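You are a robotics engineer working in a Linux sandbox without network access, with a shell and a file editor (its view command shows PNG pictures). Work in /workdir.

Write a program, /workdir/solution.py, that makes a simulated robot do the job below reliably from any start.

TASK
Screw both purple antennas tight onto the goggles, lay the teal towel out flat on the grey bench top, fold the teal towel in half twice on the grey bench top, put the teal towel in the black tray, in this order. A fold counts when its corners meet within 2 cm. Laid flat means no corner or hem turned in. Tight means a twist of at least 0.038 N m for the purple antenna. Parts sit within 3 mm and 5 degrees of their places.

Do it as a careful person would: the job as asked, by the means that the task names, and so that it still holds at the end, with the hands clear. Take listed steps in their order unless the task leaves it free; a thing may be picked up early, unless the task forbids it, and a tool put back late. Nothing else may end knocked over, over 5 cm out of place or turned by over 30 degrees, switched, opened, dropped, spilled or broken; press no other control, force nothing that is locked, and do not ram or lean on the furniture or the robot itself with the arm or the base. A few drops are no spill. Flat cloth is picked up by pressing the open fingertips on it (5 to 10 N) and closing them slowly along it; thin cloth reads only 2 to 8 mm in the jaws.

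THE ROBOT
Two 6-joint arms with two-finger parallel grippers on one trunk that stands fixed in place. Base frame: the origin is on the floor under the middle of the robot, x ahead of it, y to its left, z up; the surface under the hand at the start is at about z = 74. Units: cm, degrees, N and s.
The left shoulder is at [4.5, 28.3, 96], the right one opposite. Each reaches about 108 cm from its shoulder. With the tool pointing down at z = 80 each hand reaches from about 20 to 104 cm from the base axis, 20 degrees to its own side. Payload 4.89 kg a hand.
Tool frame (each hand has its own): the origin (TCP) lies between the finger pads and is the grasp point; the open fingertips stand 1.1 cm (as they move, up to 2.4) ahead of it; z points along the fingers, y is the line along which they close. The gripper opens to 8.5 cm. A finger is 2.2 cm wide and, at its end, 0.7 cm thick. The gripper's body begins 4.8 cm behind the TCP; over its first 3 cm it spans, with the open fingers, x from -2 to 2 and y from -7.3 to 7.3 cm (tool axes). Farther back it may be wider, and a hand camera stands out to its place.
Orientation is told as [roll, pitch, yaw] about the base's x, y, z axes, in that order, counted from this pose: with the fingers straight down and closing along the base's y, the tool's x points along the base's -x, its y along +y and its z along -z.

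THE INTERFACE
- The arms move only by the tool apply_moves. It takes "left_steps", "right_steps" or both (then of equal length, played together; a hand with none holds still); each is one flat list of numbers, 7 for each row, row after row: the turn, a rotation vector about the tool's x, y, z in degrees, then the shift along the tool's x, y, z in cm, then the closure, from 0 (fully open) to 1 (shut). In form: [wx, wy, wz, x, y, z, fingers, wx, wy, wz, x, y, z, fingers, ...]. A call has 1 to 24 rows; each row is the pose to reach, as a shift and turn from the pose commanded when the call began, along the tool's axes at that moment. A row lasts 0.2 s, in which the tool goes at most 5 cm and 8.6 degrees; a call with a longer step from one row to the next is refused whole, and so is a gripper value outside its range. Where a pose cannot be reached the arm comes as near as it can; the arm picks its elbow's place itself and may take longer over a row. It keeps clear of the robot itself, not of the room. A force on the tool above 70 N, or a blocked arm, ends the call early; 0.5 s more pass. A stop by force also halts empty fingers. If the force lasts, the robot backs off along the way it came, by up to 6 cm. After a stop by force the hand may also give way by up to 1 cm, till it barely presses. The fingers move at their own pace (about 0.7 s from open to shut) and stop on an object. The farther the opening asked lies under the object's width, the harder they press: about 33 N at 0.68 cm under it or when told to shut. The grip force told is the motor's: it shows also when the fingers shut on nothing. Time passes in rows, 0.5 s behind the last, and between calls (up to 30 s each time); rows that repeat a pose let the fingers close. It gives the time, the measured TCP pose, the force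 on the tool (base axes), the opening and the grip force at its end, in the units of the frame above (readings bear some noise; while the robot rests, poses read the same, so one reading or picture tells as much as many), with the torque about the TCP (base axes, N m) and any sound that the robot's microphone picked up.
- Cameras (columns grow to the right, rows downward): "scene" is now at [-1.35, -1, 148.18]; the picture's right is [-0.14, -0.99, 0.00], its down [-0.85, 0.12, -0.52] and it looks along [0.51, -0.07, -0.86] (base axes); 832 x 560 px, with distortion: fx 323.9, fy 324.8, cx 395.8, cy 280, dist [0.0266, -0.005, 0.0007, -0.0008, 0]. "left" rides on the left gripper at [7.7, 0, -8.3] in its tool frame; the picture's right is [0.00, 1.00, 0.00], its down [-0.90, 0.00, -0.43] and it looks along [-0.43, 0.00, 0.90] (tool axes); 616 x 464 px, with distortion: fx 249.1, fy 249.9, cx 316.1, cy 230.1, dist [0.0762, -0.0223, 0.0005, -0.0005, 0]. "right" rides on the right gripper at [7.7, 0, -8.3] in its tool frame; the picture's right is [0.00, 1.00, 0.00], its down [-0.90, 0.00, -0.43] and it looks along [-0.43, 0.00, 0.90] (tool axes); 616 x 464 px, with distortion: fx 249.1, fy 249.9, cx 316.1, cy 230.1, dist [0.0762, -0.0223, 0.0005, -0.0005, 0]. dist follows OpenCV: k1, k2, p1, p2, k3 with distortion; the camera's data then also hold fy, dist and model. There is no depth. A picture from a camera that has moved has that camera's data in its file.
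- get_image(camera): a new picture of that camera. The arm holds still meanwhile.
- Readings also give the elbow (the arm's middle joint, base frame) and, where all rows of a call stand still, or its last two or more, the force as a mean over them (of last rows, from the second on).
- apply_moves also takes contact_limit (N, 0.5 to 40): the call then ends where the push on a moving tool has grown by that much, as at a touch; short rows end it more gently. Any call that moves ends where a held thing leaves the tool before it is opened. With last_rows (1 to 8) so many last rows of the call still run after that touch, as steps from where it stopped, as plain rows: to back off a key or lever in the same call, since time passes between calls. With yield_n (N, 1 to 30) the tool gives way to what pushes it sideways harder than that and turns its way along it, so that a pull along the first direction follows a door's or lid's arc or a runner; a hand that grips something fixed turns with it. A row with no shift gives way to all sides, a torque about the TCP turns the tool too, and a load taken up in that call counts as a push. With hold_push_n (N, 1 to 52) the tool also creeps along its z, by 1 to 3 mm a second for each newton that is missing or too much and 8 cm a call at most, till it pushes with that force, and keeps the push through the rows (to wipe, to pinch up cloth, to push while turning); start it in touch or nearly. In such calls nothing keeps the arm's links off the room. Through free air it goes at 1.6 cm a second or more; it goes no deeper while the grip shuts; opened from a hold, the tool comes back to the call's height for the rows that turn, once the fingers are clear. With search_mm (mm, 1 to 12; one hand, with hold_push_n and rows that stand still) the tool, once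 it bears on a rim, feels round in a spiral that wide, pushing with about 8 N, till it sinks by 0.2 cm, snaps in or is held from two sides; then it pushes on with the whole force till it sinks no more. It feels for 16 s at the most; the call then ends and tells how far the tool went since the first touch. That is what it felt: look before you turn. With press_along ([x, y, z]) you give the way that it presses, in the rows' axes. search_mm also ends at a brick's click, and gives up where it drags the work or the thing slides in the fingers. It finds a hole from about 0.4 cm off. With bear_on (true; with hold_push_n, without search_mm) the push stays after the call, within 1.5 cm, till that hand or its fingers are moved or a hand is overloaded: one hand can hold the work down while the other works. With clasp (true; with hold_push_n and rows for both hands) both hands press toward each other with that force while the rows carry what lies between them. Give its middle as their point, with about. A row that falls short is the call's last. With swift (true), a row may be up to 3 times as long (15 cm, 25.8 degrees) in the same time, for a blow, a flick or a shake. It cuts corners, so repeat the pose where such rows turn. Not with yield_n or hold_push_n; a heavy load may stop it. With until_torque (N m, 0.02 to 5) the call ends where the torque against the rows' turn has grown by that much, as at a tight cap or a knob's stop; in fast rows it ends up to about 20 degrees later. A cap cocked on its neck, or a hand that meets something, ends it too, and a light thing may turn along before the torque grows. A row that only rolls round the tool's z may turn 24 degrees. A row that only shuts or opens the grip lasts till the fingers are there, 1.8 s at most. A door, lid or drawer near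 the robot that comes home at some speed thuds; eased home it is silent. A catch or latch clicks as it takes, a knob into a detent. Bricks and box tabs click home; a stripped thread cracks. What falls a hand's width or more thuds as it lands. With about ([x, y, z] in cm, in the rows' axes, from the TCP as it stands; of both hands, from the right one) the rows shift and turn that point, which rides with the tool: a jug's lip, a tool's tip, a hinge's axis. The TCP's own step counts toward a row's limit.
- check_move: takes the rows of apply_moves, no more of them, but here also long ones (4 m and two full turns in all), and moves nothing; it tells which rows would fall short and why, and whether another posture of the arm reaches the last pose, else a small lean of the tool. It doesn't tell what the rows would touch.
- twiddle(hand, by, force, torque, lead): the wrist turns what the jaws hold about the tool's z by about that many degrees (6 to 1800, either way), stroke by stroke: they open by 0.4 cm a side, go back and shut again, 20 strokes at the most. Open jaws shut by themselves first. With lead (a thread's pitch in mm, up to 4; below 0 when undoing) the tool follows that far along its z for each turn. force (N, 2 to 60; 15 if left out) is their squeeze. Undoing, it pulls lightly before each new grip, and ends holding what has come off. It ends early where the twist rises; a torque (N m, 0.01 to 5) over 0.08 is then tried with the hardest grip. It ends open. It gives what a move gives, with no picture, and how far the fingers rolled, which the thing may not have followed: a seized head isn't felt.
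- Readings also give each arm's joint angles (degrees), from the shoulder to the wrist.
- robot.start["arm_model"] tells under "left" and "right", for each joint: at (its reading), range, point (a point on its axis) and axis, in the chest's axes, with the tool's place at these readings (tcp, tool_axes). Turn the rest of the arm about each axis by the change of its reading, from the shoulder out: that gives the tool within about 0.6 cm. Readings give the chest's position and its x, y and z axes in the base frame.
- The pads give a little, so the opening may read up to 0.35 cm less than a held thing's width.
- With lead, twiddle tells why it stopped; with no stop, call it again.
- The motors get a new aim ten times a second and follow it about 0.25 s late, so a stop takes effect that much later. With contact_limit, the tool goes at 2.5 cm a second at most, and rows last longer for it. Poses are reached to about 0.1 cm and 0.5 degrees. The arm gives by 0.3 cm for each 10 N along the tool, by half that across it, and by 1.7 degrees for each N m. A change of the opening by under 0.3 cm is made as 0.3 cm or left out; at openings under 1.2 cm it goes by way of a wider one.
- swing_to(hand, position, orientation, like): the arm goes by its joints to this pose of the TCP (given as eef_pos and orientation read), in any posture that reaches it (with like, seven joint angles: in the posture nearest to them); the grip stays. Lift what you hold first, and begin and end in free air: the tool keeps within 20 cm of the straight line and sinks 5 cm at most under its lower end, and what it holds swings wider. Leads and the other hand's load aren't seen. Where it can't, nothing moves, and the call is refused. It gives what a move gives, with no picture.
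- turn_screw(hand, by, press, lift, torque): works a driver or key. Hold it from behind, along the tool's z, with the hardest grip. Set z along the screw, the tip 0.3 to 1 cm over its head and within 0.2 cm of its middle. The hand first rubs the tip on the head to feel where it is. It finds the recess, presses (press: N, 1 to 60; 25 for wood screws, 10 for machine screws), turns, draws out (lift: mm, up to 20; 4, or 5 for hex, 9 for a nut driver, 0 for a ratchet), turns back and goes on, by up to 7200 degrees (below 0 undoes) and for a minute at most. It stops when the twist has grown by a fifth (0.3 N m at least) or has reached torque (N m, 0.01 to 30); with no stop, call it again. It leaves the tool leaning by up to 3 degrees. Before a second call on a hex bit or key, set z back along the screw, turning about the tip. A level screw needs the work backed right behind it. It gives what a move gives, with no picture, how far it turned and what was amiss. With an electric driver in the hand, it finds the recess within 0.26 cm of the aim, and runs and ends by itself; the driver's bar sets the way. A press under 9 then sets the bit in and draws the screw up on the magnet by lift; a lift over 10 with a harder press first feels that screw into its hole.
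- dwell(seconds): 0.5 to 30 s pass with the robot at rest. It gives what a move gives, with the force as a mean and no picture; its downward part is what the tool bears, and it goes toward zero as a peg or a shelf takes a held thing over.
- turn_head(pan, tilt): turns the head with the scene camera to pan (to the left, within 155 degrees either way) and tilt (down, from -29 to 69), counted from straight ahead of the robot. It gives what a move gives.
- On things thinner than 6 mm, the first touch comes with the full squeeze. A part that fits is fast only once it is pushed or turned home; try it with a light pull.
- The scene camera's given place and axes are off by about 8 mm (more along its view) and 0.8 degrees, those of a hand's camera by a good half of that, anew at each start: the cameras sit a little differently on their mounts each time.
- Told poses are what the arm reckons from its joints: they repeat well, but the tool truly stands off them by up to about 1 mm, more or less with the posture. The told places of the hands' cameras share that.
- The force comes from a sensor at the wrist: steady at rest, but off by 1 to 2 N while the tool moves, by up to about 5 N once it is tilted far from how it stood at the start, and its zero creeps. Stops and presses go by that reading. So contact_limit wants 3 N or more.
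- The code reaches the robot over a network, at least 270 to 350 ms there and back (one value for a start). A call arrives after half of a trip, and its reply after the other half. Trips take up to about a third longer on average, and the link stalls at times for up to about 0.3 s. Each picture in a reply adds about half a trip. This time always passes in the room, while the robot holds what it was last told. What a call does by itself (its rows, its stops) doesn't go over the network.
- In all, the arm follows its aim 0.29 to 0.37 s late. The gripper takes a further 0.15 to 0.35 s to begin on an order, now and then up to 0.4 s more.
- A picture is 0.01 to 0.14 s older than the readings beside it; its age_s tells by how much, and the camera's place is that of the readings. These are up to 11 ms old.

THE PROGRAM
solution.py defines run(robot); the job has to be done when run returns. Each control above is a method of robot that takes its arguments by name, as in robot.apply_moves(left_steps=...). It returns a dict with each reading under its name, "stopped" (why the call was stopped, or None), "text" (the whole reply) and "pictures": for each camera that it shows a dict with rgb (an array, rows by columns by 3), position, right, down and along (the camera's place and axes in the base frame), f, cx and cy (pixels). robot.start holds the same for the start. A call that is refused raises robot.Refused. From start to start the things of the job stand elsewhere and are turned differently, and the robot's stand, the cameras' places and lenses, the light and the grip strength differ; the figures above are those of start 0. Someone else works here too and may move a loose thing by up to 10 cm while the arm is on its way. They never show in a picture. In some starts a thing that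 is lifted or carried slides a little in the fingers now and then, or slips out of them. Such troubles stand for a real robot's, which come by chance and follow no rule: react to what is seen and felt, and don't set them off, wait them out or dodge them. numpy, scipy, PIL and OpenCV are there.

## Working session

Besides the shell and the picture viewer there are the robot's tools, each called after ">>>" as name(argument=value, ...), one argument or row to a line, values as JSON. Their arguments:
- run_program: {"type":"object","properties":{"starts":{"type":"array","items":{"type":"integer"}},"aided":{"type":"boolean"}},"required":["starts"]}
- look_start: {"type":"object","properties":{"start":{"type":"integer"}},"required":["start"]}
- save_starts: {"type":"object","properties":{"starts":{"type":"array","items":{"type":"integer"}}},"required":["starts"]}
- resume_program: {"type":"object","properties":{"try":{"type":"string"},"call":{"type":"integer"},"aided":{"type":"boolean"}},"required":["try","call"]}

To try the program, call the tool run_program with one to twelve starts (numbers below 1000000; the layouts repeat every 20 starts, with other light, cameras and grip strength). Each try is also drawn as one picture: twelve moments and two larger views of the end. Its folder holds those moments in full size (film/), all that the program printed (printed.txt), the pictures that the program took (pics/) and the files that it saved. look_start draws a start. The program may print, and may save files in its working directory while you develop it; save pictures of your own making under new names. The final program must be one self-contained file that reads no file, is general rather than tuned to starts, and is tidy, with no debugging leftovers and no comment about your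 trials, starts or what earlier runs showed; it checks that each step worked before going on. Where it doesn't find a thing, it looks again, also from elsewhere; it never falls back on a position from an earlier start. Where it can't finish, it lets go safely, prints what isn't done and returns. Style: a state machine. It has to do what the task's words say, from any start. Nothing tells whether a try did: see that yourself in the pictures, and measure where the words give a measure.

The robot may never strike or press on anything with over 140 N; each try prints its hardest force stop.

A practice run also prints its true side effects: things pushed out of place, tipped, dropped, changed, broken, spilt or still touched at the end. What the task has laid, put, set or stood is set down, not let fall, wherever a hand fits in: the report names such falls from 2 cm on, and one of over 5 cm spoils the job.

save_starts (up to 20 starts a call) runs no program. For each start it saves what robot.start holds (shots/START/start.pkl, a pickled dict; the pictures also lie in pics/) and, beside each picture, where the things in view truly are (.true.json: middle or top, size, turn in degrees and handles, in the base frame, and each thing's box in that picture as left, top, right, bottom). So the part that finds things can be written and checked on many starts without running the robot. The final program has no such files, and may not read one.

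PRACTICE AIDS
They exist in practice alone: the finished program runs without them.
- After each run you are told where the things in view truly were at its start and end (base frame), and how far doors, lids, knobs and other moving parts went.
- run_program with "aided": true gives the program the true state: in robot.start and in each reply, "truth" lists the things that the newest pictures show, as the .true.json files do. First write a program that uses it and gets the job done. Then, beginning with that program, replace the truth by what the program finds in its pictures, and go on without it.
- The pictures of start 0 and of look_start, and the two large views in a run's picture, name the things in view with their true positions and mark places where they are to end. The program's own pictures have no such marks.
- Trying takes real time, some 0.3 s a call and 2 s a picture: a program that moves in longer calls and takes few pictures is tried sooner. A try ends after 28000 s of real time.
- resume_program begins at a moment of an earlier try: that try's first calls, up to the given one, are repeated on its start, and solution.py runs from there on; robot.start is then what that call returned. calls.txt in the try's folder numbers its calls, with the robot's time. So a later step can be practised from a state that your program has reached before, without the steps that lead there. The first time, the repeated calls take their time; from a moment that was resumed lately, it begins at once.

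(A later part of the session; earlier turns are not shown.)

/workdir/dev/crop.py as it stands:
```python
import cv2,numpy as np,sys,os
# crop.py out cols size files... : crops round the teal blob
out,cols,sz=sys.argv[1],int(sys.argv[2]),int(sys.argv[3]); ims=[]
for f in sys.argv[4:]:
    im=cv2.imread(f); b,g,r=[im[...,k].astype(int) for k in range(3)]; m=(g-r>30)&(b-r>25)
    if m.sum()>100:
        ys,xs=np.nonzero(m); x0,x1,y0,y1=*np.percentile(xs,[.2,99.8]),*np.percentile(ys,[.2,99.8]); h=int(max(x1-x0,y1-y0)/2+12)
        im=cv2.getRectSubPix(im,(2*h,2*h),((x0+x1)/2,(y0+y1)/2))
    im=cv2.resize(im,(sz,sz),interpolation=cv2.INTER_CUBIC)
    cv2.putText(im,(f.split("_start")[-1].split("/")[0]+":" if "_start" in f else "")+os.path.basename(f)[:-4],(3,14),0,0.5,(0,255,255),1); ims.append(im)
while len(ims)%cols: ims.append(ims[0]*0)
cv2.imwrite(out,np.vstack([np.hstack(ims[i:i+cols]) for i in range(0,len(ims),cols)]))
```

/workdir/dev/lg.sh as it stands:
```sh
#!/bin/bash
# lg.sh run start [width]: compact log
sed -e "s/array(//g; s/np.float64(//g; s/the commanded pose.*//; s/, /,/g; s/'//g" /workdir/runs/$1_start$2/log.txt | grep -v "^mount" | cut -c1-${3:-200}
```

```bash
cd /workdir; for s in 3 10 11 13 15 16 17 9 1 0 7 6; do echo "== $s"; bash dev/lg.sh 036 $s 230 | grep -E "^variant|^START|^GRIP|under|^SET|^OPEN|^FOLD2|crease " | sed -e 's/variant//; s/SETBACK a move was stopped: the arm fell short/SB/; s/F \[[^]]*\] w [0-9.]* gf [0-9.]*//g; s/ F [0-9.]*$//'; done
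```

```text
== 3
 0 {r: 10.8,pre: 0,s: 0.3,drag: -3} 37.0 -6.0422020512197
  under [ 9.6 12.8] [ 11.  -16.5] span 27.0
START C(0.1 -0.4 0.3) D(0.2 -0.2 0.9) B(-27.9 -0.5 2.1) A(-29.7 -0.5 0.5) max 29.9 (0.52,76.1)
GRIP C(0.1 -0.4 0.3) D(0.2 -0.2 0.9) B(-28.2 1.1 4.5) A(-28.4 0.8 2.8) max 28.6 (0.47,80.0)
SET C(0.1 -0.4 0.3) D(0.2 -0.2 0.9) B(-3.6 1.4 5.5) A(-4.7 2.4 4.8) max 5.5 (0.27,79.5)
  crease [-14.9,-14.2,-13.3]
OPEN C(0.1 -0.4 0.3) D(0.2 -0.2 0.8) B(0.0 -2.6 1.4) A(-1.2 -0.7 2.9) max 2.4 (0.28,78.6)
SB t 267.8 [48.19,26.99,79.92] [0.0,55.1,138.2]   t 267.8 [59.46,13.55,93.96] [0.0,-0.4,3.3]  
== 10
 1 {r: 11.5,pre: 0,s: 0.3,drag: 1} 39.2 0.1011368750383621
  under [ 9.2 13.5] [ 10.2 -15.8] span 28.6
START C(0.2 -0.2 0.3) D(0.4 0.0 0.9) B(-28.0 -0.3 0.8) A(-29.7 -0.0 0.3) max 30.0 (0.51,75.6)
GRIP C(-0.5 -0.3 0.3) D(-0.0 -0.3 0.9) B(-28.3 1.1 3.1) A(-28.5 1.2 3.7) max 28.5 (0.46,78.8)
SET C(-0.4 -0.3 0.3) D(-0.0 -0.3 0.9) B(-3.9 2.5 5.0) A(-3.4 2.2 5.3) max 4.8 (0.26,79.3)
  crease [-14.7,-13.9,-13.0]
OPEN C(-0.4 -0.3 0.3) D(-0.0 -0.3 0.9) B(0.5 -1.6 2.3) A(-1.2 -0.6 3.3) max 2.0 (0.28,78.4)
SB t 195.6 [47.3,28.81,80.41] [0.0,55.0,136.9]   t 195.6 [58.74,14.0,93.99] [-0.1,-0.3,1.6]  
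== 11
 2 {r: 12.2,pre: 0,s: 0.3,drag: -3} 39.2 -11.382814025575044
  under [ 8.9 13.7] [ 10.2 -15.3] span 28.5
START C(0.0 -0.5 0.3) D(0.2 -0.2 0.9) B(-28.4 -0.1 1.1) A(-29.4 -0.8 0.3) max 29.6 (0.52,75.9)
GRIP C(-0.1 -0.5 0.3) D(0.2 -0.3 0.8) B(-28.0 0.7 4.0) A(-28.3 0.4 2.6) max 28.5 (0.48,79.4)
SB t 208.5 [47.49,26.89,83.97] [-0.6,54.7,137.2]   t 208.5 [66.01,25.85,82.02] [-4.9,0.8,137.5]  
== 13
 3 {r: 10.8,pre: 20,s: 0.3,drag: 1} 37.0 -0.8786897303598309
  under [ 9.6 11. ] [ 12.3 -17.9] span 28.1
START C(0.2 -0.3 0.5) D(0.5 -0.0 0.9) B(-27.6 -1.1 0.9) A(-29.4 -0.7 0.4) max 29.9 (0.51,76.0)
GRIP C(-1.1 -0.9 0.4) D(-0.6 -0.6 0.8) B(-28.3 0.1 4.6) A(-29.5 0.5 3.2) max 29.0 (0.46,79.1)
SB t 227.6 [48.07,24.89,80.8] [-0.1,55.2,140.2]   t 227.6 [65.57,24.89,92.35] [0.0,-0.1,140.4]  
== 15
 4 {r: 11.5,pre: 20,s: 0.3,drag: -3} 37.0 3.862596057043996
  under [10.6 13. ] [ 11.9 -16.4] span 28.3
START C(0.1 -0.3 0.3) D(0.5 0.0 1.1) B(-27.8 -0.9 0.8) A(-29.6 -0.4 0.7) max 30.1 (0.51,76.1)
GRIP C(-1.3 -0.8 0.3) D(-0.8 -0.7 0.9) B(-28.4 0.2 3.1) A(-29.7 0.1 2.4) max 28.9 (0.46,79.1)
SET C(-1.4 -0.9 0.3) D(-0.9 -0.8 0.9) B(-3.8 2.6 5.6) A(-4.1 3.6 6.5) max 5.4 (0.26,80.5)
  crease [-14.4,-14.2,-13.4]
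OPEN C(-1.4 -0.9 0.3) D(-0.9 -0.9 0.9) B(0.3 -2.4 1.2) A(-1.3 -1.0 4.3) max 2.3 (0.28,78.3)
SB t 196.6 [47.68,29.74,81.08] [0.2,55.3,138.5]   t 196.6 [60.46,13.82,94.0] [0.0,0.0,3.1]  
== 16
 5 {r: 12.2,pre: 20,s: 0.3,drag: 1} 37.0 -7.253040526997236
  under [ 9.8 11.2] [ 12.6 -17.7] span 28.3
START C(0.1 -0.3 0.3) D(0.3 -0.0 0.9) B(-27.9 -0.9 0.9) A(-29.5 -0.4 0.3) max 29.8 (0.51,76.1)
GRIP C(-1.2 0.0 0.3) D(-0.7 0.3 0.9) B(-28.5 0.1 3.7) A(-29.7 0.4 3.0) max 29.0 (0.44,79.1)
SB t 177.6 [48.25,26.55,80.87] [0.4,55.2,141.2]   t 177.6 [65.42,24.88,92.42] [0.0,0.0,140.8]  
== 17
 6 {r: 10.8,pre: 0,s: 1.0,drag: -3} 37.0 -8.517119191866037
  under [ 8.6 12.3] [  9.9 -16.8] span 27.9
START C(0.1 -0.5 0.5) D(0.9 -0.1 1.1) B(-27.5 0.1 0.9) A(-29.3 -0.5 0.4) max 30.2 (0.52,75.9)
GRIP C(-0.6 -0.8 0.5) D(0.3 -0.5 1.1) B(-27.6 0.7 4.4) A(-28.2 0.3 3.7) max 28.6 (0.47,79.2)
SB t 182.8 [46.95,25.69,81.78] [-0.2,55.2,137.5]   t 182.8 [65.25,25.33,92.42] [0.1,0.0,138.3]  
== 9
 7 {r: 11.5,pre: 0,s: 1.0,drag: 1} 37.0 5.0230019402929065
  under [10.6 15.9] [  9.9 -13.2] span 28.7
START C(0.2 -0.4 0.4) D(0.7 -0.9 0.9) B(-27.4 -0.3 1.9) A(-29.2 -0.2 0.3) max 29.9 (0.51,75.9)
GRIP C(-0.6 -0.8 0.3) D(0.1 -1.1 0.7) B(-27.8 1.3 4.4) A(-27.9 1.2 2.7) max 28.1 (0.46,79.5)
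SET C(-0.4 -0.7 0.3) D(0.3 -1.0 0.8) B(-2.3 1.7 4.9) A(-3.4 2.7 4.1) max 5.2 (0.26,78.9)
  crease [-14.0,-13.6,-12.9]
OPEN C(-0.4 -0.7 0.3) D(0.3 -1.1 0.7) B(0.9 -2.4 2.1) A(-0.3 -0.0 4.2) max 2.6 (0.28,78.2)
SB t 287.0 [47.61,32.89,81.3] [-0.4,55.1,133.7]   t 287.0 [59.35,15.97,94.0] [-0.1,-0.1,-1.0]  
== 1
 8 {r: 12.2,pre: 0,s: 1.0,drag: -3} 37.0 -16.605238887635778
  under [11.3 15.3] [ 10.2 -13.5] span 28.3
START C(0.0 -0.6 1.0) D(1.2 0.2 1.8) B(-26.8 -1.3 1.8) A(-29.1 -0.7 0.3) max 30.2 (0.5,76.2)
GRIP C(-0.6 -0.7 0.9) D(0.5 -0.1 1.5) B(-27.7 0.1 3.5) A(-28.2 -0.1 4.0) max 28.7 (0.47,79.4)
SET C(-0.5 -0.8 0.6) D(0.4 -0.1 1.5) B(-2.1 1.7 4.5) A(-1.9 1.6 5.2) max 3.2 (0.27,79.2)
  crease [-13.5,-13.2,-12.7]
OPEN C(-0.6 -0.8 0.6) D(0.5 -0.2 0.8) B(2.3 -1.6 2.1) A(0.6 -0.8 3.4) max 3.0 (0.28,77.6)
SB t 270.1 [47.75,33.29,81.71] [0.6,55.3,134.6]   t 270.1 [59.61,15.3,94.07] [0.3,0.0,-0.9]  
== 0
 9 {r: 10.8,pre: 20,s: 1.0,drag: 1} 37.0 7.590941156007315
  under [ 9.6 13.9] [ 10.  -15.2] span 28.1
START C(0.3 -0.1 0.3) D(1.0 0.4 1.9) B(-27.4 -0.5 1.0) A(-29.5 -0.3 0.3) max 30.5 (0.52,75.9)
GRIP C(-1.2 -0.8 0.3) D(-0.4 -0.4 1.2) B(-28.3 0.6 3.9) A(-29.7 -0.1 3.1) max 29.3 (0.46,79.3)
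SET C(-1.2 -0.4 0.3) D(-0.5 0.1 1.7) B(-3.5 1.7 5.2) A(-4.4 2.6 6.4) max 4.7 (0.27,80.4)
  crease [-14.9,-14.2,-13.3]
OPEN C(-1.2 -0.5 0.3) D(-0.4 -0.0 1.0) B(-1.1 -2.1 2.0) A(-5.8 1.0 7.6) max 5.6 (0.28,81.6)
SB t 226.5 [47.47,30.92,80.07] [0.2,54.9,136.6]   t 226.5 [58.95,15.88,94.09] [0.4,-0.1,1.6]  
== 7
 10 {r: 11.5,pre: 20,s: 1.0,drag: -3} 37.0 1.8080408421142327
  under [11.  11.3] [ 13.1 -17.6] span 27.4
START C(1.3 0.1 0.3) D(0.3 -0.5 0.6) B(-26.0 -1.9 0.8) A(-29.4 -0.8 0.4) max 30.8 (0.52,76.8)
GRIP C(-0.1 -0.8 0.3) D(-1.6 -1.1 0.6) B(-27.9 0.3 3.6) A(-29.1 -0.4 4.3) max 29.0 (0.45,79.3)
SET C(-0.3 -0.8 0.3) D(-1.8 -1.1 0.5) B(-3.6 2.2 5.6) A(-3.0 1.8 6.7) max 4.5 (0.26,80.7)
  crease [-14.9,-14.3,-13.1]
OPEN C(-0.3 -0.9 0.3) D(-1.7 -1.1 0.5) B(-0.4 -2.8 1.9) A(-2.9 -0.2 6.8) max 3.6 (0.28,80.8)
SB t 235.3 [47.66,28.32,81.5] [0.5,54.9,141.0]   t 235.3 [61.47,12.52,94.17] [0.2,-0.3,5.2]  
== 6
 11 {r: 12.2,pre: 20,s: 1.0,drag: 1} 37.0 2.750383780047578
  under [ 9.4 13.9] [ 10.  -15.4] span 28.8
START C(0.7 0.0 0.6) D(0.0 -0.4 0.6) B(-27.8 -0.2 1.3) A(-29.6 -0.5 0.3) max 30.3 (0.52,76.2)
GRIP C(-0.4 -0.5 0.6) D(-1.5 -0.8 0.6) B(-27.9 1.4 4.3) A(-29.4 -0.6 2.6) max 29.0 (0.46,79.6)
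SET C(-0.4 -0.5 0.6) D(-1.4 -0.8 0.5) B(-1.8 1.5 4.8) A(-3.3 2.6 6.7) max 4.3 (0.27,80.7)
  crease [-13.9,-13.5,-13.0]
OPEN C(-0.4 -0.5 0.6) D(-1.4 -0.8 0.5) B(0.6 -1.3 2.5) A(0.0 -0.7 4.0) max 2.0 (0.28,78.1)
SB t 264.3 [47.42,30.26,79.88] [0.3,54.8,137.2]   t 264.3 [58.76,14.16,94.02] [0.2,-0.1,2.0]  
```

```bash
cd /workdir && python3 dev/crop.py v/a.png 4 370 $(for s in 3 10 15 9 1 0 7 6; do ls runs/036_start$s/pics/*_right.png | sort -t/ -k4 -n | tail -1; done)
```

```text
(no output)
```

View /workdir/v/a.png

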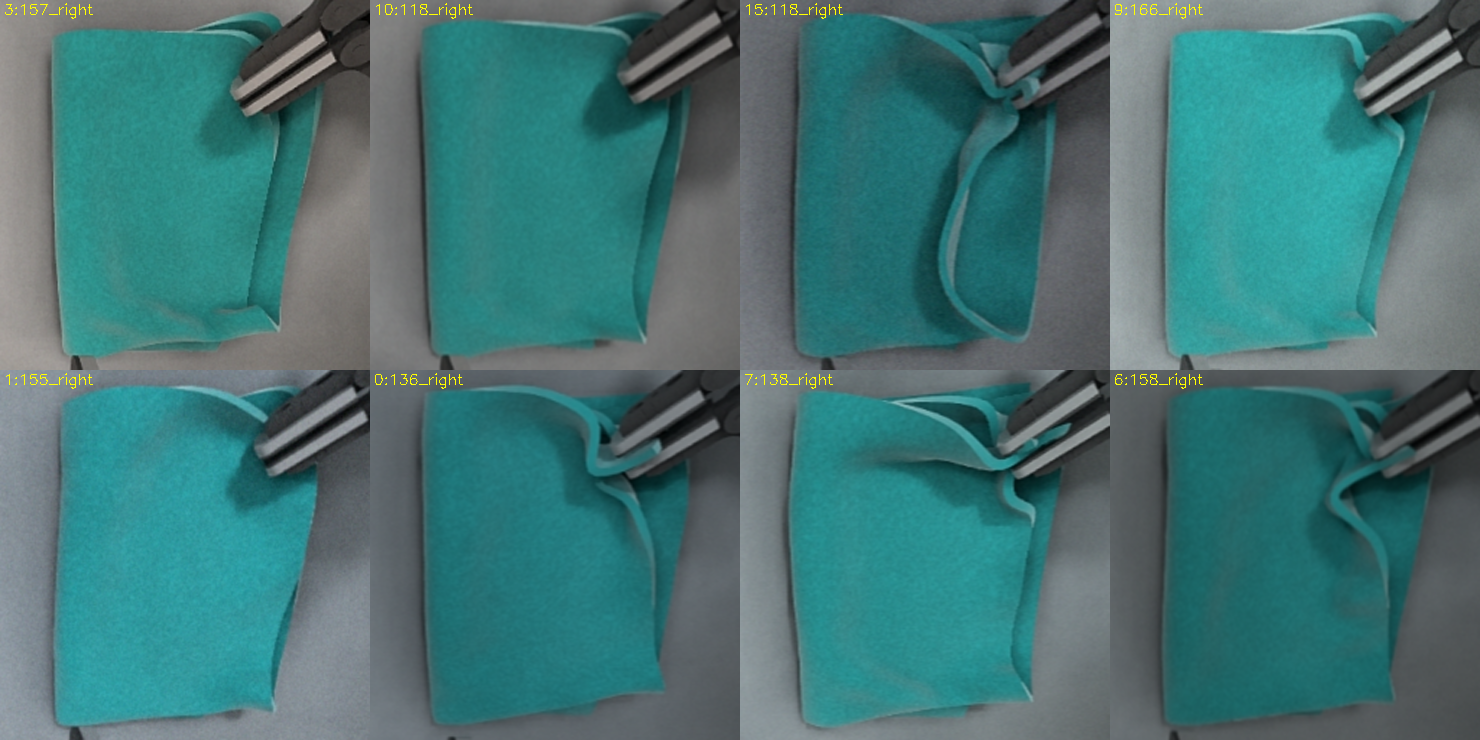

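```bash
cd /workdir; ls; ls dev src; wc -l src/*.py dev/e25.py dev/util.py; cat dev/build.sh
```

```text
__pycache__
dev
pics
runs
shots
solution.py
src
start0
v
dev:
base0.py
before_scene.py
build.sh
col.py
crop.py
e1.py
e10.py
e11.py
e12.py
e13.py
e14.py
e15.py
e16.py
e17.py
e18.py
e19.py
e2.py
e20.py
e21.py
e22.py
e23.py
e24.py
e25.py
e3.py
e4.py
e5.py
e6.py
e7.py
e8.py
e9.py
f2.py
f3.py
fix.py
g_towel_029.py
g_towel_032.py
g_towel_old.py
last.sh
lg.sh
load.py
lookpics.py
looks.py
mont.py
nth.py
pick.py
t1.py
t2.py
t3.py
t4.py
t5.py
t_mount.py
t_mount2.py
util.py

src:
a_head.py
b_view.py
c_arms.py
d_cloth.py
g_towel.py
   81 src/a_head.py
  126 src/b_view.py
  160 src/c_arms.py
  151 src/d_cloth.py
  329 src/g_towel.py
   98 dev/e25.py
   46 dev/util.py
  991 total
#!/bin/bash
# build.sh experiment.py... : library + dev helpers + experiment
cd /workdir; cat src/[a-y]_*.py dev/util.py $(for f in "$@"; do echo dev/$f; done) > solution.py; python3 -m py_compile solution.py; date
```

```bash
cd /workdir; cat src/a_head.py src/b_view.py src/c_arms.py
```

```text
"""Screw two antennas onto video goggles, then spread, fold and stow a towel.

Lengths are in cm, angles in degrees, forces in N; places are in the base frame.
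"""
import itertools

import cv2
import numpy as np
from scipy import ndimage, optimize, spatial
from scipy.spatial.transform import Rotation

LEFT, RIGHT = "left", "right"
HANDS = (LEFT, RIGHT)
SIDE = {LEFT: 1.0, RIGHT: -1.0}
UP = np.array([0.0, 0.0, 1.0])
FINGERS_DOWN = np.diag([-1.0, 1.0, -1.0])

# The gripper.
JAW_MAX = 8.5
PAD_HALF_WIDTH = 1.1
TIP_OPEN, TIP_SHUT = 1.1, 2.4
CAMERA_OUT = 7.7

# The arm: from the TCP to the wrist, the wrist's two offsets, and the two long links nearly stretched.
HAND_LENGTH, WRIST_BACK, WRIST_OFFSET, ARM_SPAN = 24.2, 10.0, 13.4, 80.0

# The things of the job.
TOWEL_LONG, TOWEL_SHORT, CLOTH = 43.8, 29.4, 0.3


class Setback(Exception):
    """A step did not work; the state machine decides how to go on."""


# ---------------------------------------------------------------- geometry

def wrap(angle, period=360.0):
    return (angle + period / 2) % period - period / 2


def norm(v):
    return float(np.linalg.norm(v))


def unit(v):
    return np.asarray(v, float) / max(norm(v), 1e-9)


def azimuth(v):
    return float(np.degrees(np.arctan2(v[1], v[0])))


def heading(angle):
    return np.array([np.cos(np.radians(angle)), np.sin(np.radians(angle))])


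def at(xy, z):
    return np.array([xy[0], xy[1], z], float)


def turn(axis, angle):
    return Rotation.from_rotvec(unit(axis) * angle, degrees=True).as_matrix()


def attitude(yaw=0.0, tilt=0.0, toward=0.0):
    """Tool axes: turned by yaw, the fingers tilted from straight down toward an azimuth."""
    return turn(at(heading(toward - 90.0), 0.0), tilt) @ turn(UP, yaw) @ FINGERS_DOWN


def split_attitude(axes):
    """The yaw and the tilt (a level rotation vector) that make up these tool axes."""
    axis = np.cross(UP, -axes[:, 2])
    tilt = unit(axis) * np.degrees(np.arctan2(norm(axis), -axes[2, 2]))
    level = Rotation.from_rotvec(-tilt, degrees=True).as_matrix() @ axes @ FINGERS_DOWN
    return azimuth(level[:, 0]), tilt


def tip_length(opening):
    """How far the fingertips stand ahead of the TCP."""
    return TIP_SHUT - (TIP_SHUT - TIP_OPEN) * (opening / JAW_MAX) ** 2.2


# ---------------------------------------------------------------- pictures

# Each paint as a direction in the plane of (log R/G, log B/G), with the spread
# of that direction and the least strength that counts.
PAINTS = {
    "teal": (181.0, 13.0, 0.30),
    "purple": (61.0, 20.0, 0.40),
    "gold": (-77.0, 10.0, 0.38),
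    "wood": (-57.0, 11.0, 0.24),
    "orange": (-40.0, 14.0, 0.50),
}


class View:
    """A picture with its camera; mount corrects the camera's told pose."""

    def __init__(self, picture, mount=None):
        self.rgb = picture["rgb"]
        self.lens = np.array([[picture["f"], 0, picture["cx"]],
                              [0, picture.get("fy", picture["f"]), picture["cy"]], [0, 0, 1.0]])
        self.dist = np.array(picture.get("dist", np.zeros(5)), float)
        told = np.column_stack([picture["right"], picture["down"], picture["along"]])
        self.axes = Rotation.from_matrix(told).as_matrix()
        self.position = np.array(picture["position"], float)
        if mount is not None:
            self.position = self.position + self.axes @ mount[:3]
            self.axes = self.axes @ Rotation.from_rotvec(mount[3:], degrees=True).as_matrix()
        smooth = cv2.GaussianBlur(self.rgb.astype(np.float32), (0, 0), 0.8) + 6.0
        self.light = smooth.mean(axis=2)
        self.chroma = np.log(smooth[..., [0, 2]] / smooth[..., 1:2])
        grey = (np.linalg.norm(self.chroma, axis=2) < 0.25) & (self.light > 55) & (self.light < 235)
        self.grey = 120.0
        if grey.sum() > 2000:
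            self.chroma -= np.median(self.chroma[grey], axis=0)
            self.grey = float(np.median(self.light[grey]))

    def pixels(self, in_camera):
        """Pixels of points given in the camera's own axes."""
        depth = np.maximum(in_camera[..., 2], 1e-3)
        x, y = in_camera[..., 0] / depth, in_camera[..., 1] / depth
        k1, k2, p1, p2, k3 = self.dist
        r2 = np.minimum(x * x + y * y, 3.5)
        gain = 1 + r2 * (k1 + r2 * (k2 + r2 * k3))
        u = x * gain + 2 * p1 * x * y + p2 * (r2 + 2 * x * x)
        v = y * gain + 2 * p2 * x * y + p1 * (r2 + 2 * y * y)
        return np.stack([u, v], axis=-1) * np.diag(self.lens)[:2] + self.lens[:2, 2]

    def project(self, points):
        return self.pixels((np.asarray(points, float) - self.position) @ self.axes)

    def rays(self, pixels):
        flat = cv2.undistortPoints(np.array(pixels, float).reshape(-1, 1, 2), self.lens, self.dist)
        return np.column_stack([flat.reshape(-1, 2), np.ones(len(flat))]) @ self.axes.T

    def on_plane(self, pixels, z):
        """The places (x, y) at height z that these pixels show."""
        rays = self.rays(pixels)
        reach = (z - self.position[2]) / np.minimum(rays[:, 2:], -1e-3)
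        return (self.position + rays * reach)[:, :2]

    def paint(self, name):
        direction, spread, least = PAINTS[name]
        a, b = self.chroma[..., 0], self.chroma[..., 1]
        off = np.abs(wrap(np.degrees(np.arctan2(b, a)) - direction))
        return (off < spread) & (np.hypot(a, b) > least) & (self.light > 0.2 * self.grey)

    def blobs(self, name, least):
        """The pixels (column, row) of each patch of a paint, the largest first."""
        mask = cv2.morphologyEx(self.paint(name).astype(np.uint8), cv2.MORPH_CLOSE, np.ones((3, 3), np.uint8))
        labels, count = ndimage.label(ndimage.binary_fill_holes(mask))
        sizes = np.bincount(labels.ravel())
        order = sorted((k for k in range(1, count + 1) if sizes[k] >= least), key=lambda k: -sizes[k])
        return [np.argwhere(labels == k)[:, ::-1].astype(float) for k in order]


def sample(image, pixels):
    """Values of an image between its pixels."""
    return ndimage.map_coordinates(image, [pixels[..., 1], pixels[..., 0]], order=1, mode="nearest")


def pad_outline(opening):
    """Points on the rims of the two open pads, with the way out of the pad, in the tool frame."""
    points, outward = [], []
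    for y in (-opening / 2, opening / 2):
        for x in np.linspace(-0.75, 0.75, 10):
            points.append((x, y, TIP_OPEN))
            outward.append((0, 0, 1))
        for z in np.linspace(TIP_OPEN - 3.3, TIP_OPEN - 0.5, 10):
            points += [(-PAD_HALF_WIDTH, y, z), (PAD_HALF_WIDTH, y, z)]
            outward += [(-1, 0, 0), (1, 0, 0)]
    return np.array(points, float), np.array(outward, float)


def fit_mount(view, tcp, axes, opening):
    """The hand camera's mounting error (shift, turn) from where it sees the pads; also the fit's contrast."""
    points, outward = pad_outline(opening)
    rim = (points @ axes.T + tcp - view.position) @ view.axes
    beyond = rim + 0.01 * outward @ axes.T @ view.axes
    along = view.pixels(rim + 0.01 * np.cross(outward, (0, 1, 0)) @ axes.T @ view.axes) - view.pixels(rim)
    normal = np.stack([-along[:, 1], along[:, 0]], axis=1) / np.linalg.norm(along, axis=1, keepdims=True)
    normal *= np.sign(np.sum(normal * (view.pixels(beyond) - view.pixels(rim)), axis=1))[:, None]

    def contrast(pixels, image, step):
        inside, outside = sample(image, pixels - step * normal), sample(image, pixels + step * normal)
        return (outside - inside) / (outside + inside)

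    steps = np.arange(-1.5, 1.51, 0.1)
    shifts = np.stack(np.meshgrid(steps[3:-3], steps[3:-3], steps, indexing="ij"), axis=-1).reshape(-1, 3)
    scores = np.minimum(contrast(view.pixels(rim - shifts[:, None]), view.light, 2.5), 0.3).mean(axis=1)
    mount = np.concatenate([shifts[np.argmax(scores)], np.zeros(3)])

    def seen(m):
        return view.pixels((rim - m[:3]) @ Rotation.from_rotvec(m[3:], degrees=True).as_matrix())

    offsets = np.arange(-4.0, 4.01, 0.1)
    for _ in range(2):
        probes = seen(mount) + offsets[:, None, None] * normal
        slope = sample(view.light, probes + normal) - sample(view.light, probes - normal)
        edges = probes[np.argmax(slope, axis=0), np.arange(len(rim))]
        mount = optimize.least_squares(
            lambda m: np.concatenate([np.sum((seen(m) - edges) * normal, axis=1) / 0.3, m[3:] / (0.15, 0.15, 0.5)]),
            mount, loss="soft_l1").x
    misfit = np.abs(np.sum((seen(mount) - edges) * normal, axis=1))
    return mount, float(np.mean(misfit < 0.8))



# ---------------------------------------------------------------- the arms

class Pose:
    """A place and attitude of a TCP, with the jaws' opening."""

    def __init__(self, position, axes, opening):
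        self.position, self.axes, self.opening = np.array(position, float), axes, float(opening)

    def but(self, position=None, axes=None, opening=None, shift=(0, 0, 0)):
        return Pose((self.position if position is None else np.array(position, float)) + shift,
                    self.axes if axes is None else axes, self.opening if opening is None else opening)


class Arms:
    """Moves the two hands between poses of the base frame and takes their pictures."""

    def __init__(self, robot):
        self.robot = robot
        self.reading = robot.dwell(seconds=0.5)
        self.aim = {hand: self.measured(hand) for hand in HANDS}
        self.mount = {}
        self.root = {hand: np.array([6.0, 42.0 * SIDE[hand], 0.0]) + self.reading["chest position"] for hand in HANDS}

    def measured(self, hand, opening=None):
        axes = Rotation.from_euler("xyz", self.reading[hand + "_orientation"], degrees=True).as_matrix()
        return Pose(self.reading[hand + "_eef_pos"], axes @ FINGERS_DOWN,
                    min(self.width(hand), JAW_MAX) if opening is None else opening)

    def width(self, hand):
        return self.reading[hand + "_gripper_width"]

    def force(self, hand):
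        return np.array(self.reading[hand + "_ft_force"], float)

    def yaw(self, hand):
        return split_attitude(self.aim[hand].axes)[0]

    def facing(self, hand, position):
        """The yaw at which the wrist stands in the middle of its range."""
        out = position[:2] - self.root[hand][:2]
        return azimuth(out) + SIDE[hand] * np.degrees(np.arcsin(min(1.0, WRIST_OFFSET / norm(out))))

    def wrist_turn(self, hand, position, yaw):
        return wrap(yaw - self.facing(hand, position))

    def easier_yaw(self, hand, place, yaw, later_place=None, later_turn=0.0):
        """The yaw or its opposite, whichever leaves the wrist more room here and after a later turn."""
        swing = 0.0 if later_place is None else wrap(self.facing(hand, later_place) - self.facing(hand, place))

        def strain(choice):
            now = self.wrist_turn(hand, place, choice)
            return max(abs(now), abs(now + later_turn - swing))

        return min((yaw, yaw + 180.0), key=strain)

    def reaches(self, hand, position, axes=FINGERS_DOWN):
        wrist = position - HAND_LENGTH * axes[:, 2]
        across = at(heading(self.facing(hand, wrist) + 90.0), 0.0)
        wrist = wrist + WRIST_BACK * unit(np.cross(across, axes[:, 2])) + SIDE[hand] * WRIST_OFFSET * across
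        return norm(wrist - self.root[hand]) < ARM_SPAN

    def upright(self, hand, position, yaw, opening):
        """A pose with the fingers down, or leaning outward as little as the arm's reach demands."""
        position = np.array(position, float)
        for tilt in range(0, 65, 5):
            axes = attitude(yaw, tilt, self.facing(hand, position))
            if self.reaches(hand, position, axes):
                return Pose(position, axes, opening)
        raise Setback("a place is out of reach")

    def paths(self, goals, step, least=1):
        """Rows that lead the hands through their poses in step, the wrists staying within their range."""
        goals = {hand: goal if isinstance(goal, list) else [goal] for hand, goal in goals.items()}
        rows, last = {hand: [] for hand in goals}, dict(self.aim)
        for k in range(max(map(len, goals.values()))):
            legs, count = {}, least
            for hand, poses in goals.items():
                goal = poses[min(k, len(poses) - 1)]
                start, end = self.coordinates(hand, last[hand]), self.coordinates(hand, goal)
                legs[hand], last[hand] = (start, end - start), goal
                shift, rotation = norm((end - start)[:3]), norm((end - start)[3:6])
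                only_rolls = len(goals) == 1 and norm((end - start)[:5]) < 1e-6
                count = max(count, int(np.ceil(max(shift / step, rotation / (22.0 if only_rolls else 7.6)))))
            for hand, (start, change) in legs.items():
                for q in start + change * np.arange(1, count + 1)[:, None] / count:
                    lean = Rotation.from_rotvec([q[3], q[4], 0], degrees=True).as_matrix()
                    rows[hand].append(Pose(q[:3], lean @ attitude(q[5]), q[6] if least > 1 else last[hand].opening))
        return rows

    def coordinates(self, hand, pose):
        yaw, tilt = split_attitude(pose.axes)
        yaw = self.facing(hand, pose.position) + self.wrist_turn(hand, pose.position, yaw)
        return np.concatenate([pose.position, tilt[:2], [yaw, pose.opening]])

    def numbers(self, hand, rows):
        base, flat = self.aim[hand], []
        for row in rows:
            flat += [*Rotation.from_matrix(base.axes.T @ row.axes).as_rotvec(degrees=True),
                     *(base.axes.T @ (row.position - base.position)), np.clip(1 - row.opening / JAW_MAX, 0, 1)]
        return [float(value) for value in flat]

    def note(self, reply, hands=()):
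        """Take in a reply; the named hands are aimed anew at where they stand."""
        self.reading = reply
        for hand in hands:
            self.aim[hand] = self.measured(hand, self.aim[hand].opening)
        return reply

    def rest(self, seconds=0.5, hands=()):
        self.note(self.robot.dwell(seconds=seconds), hands)

    def miss(self, hand, pose):
        """How far the hand stands from a pose: cm, degrees."""
        now = self.measured(hand)
        return np.array([norm(now.position - pose.position),
                         np.degrees(Rotation.from_matrix(now.axes.T @ pose.axes).magnitude())])

    def play(self, rows, **options):
        """Play the hands' rows together; returns why they ended early, or None."""
        length = len(next(iter(rows.values())))
        size = int(np.ceil(length / np.ceil(length / 24)))
        for first in range(0, length, size):
            part = {hand: poses[first:first + size] for hand, poses in rows.items()}
            steps = {hand + "_steps": self.numbers(hand, poses) for hand, poses in part.items()}
            self.reading = reply = self.robot.apply_moves(**steps, **options)
            self.aim.update({hand: poses[-1] for hand, poses in part.items()})
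            stopped = reply["stopped"]
            if stopped or "hold_push_n" in options:
                self.note(reply, part)
            elif any(np.any(self.miss(hand, self.aim[hand]) > (1.2, 4.0)) for hand in part):
                self.note(reply, part)
                stopped = "the arm fell short"
            if stopped:
                log("STOP", stopped[:140], reply["text"][:0 if "left the tool" in stopped else 900].replace("\n", " | "))  # dev
                return stopped
        return None

    def move(self, goals, step=4.5):
        """Move through free air; goals maps each hand to a pose or a list of poses."""
        stopped = self.play(self.paths(goals, step))
        if stopped:
            raise Setback("a move was stopped: " + stopped)

    def settle(self, goals):
        """Stand at these poses exactly, whatever the last touch left in the arms' aim."""
        for _ in range(3):
            off = [hand for hand, pose in goals.items() if np.any(self.miss(hand, pose) > (0.12, 0.6))]
            if not off:
                return
            self.rest(hands=off)
            self.move({hand: goals[hand] for hand in off})

    def jaws(self, openings, rows=1, **options):
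        goals = {hand: self.aim[hand].but(opening=width) for hand, width in openings.items()}
        return self.play(self.paths(goals, 1.0, least=rows), **options)

    def view(self, camera):
        return View(self.robot.get_image(camera=camera)["pictures"][camera], self.mount.get(camera))
```

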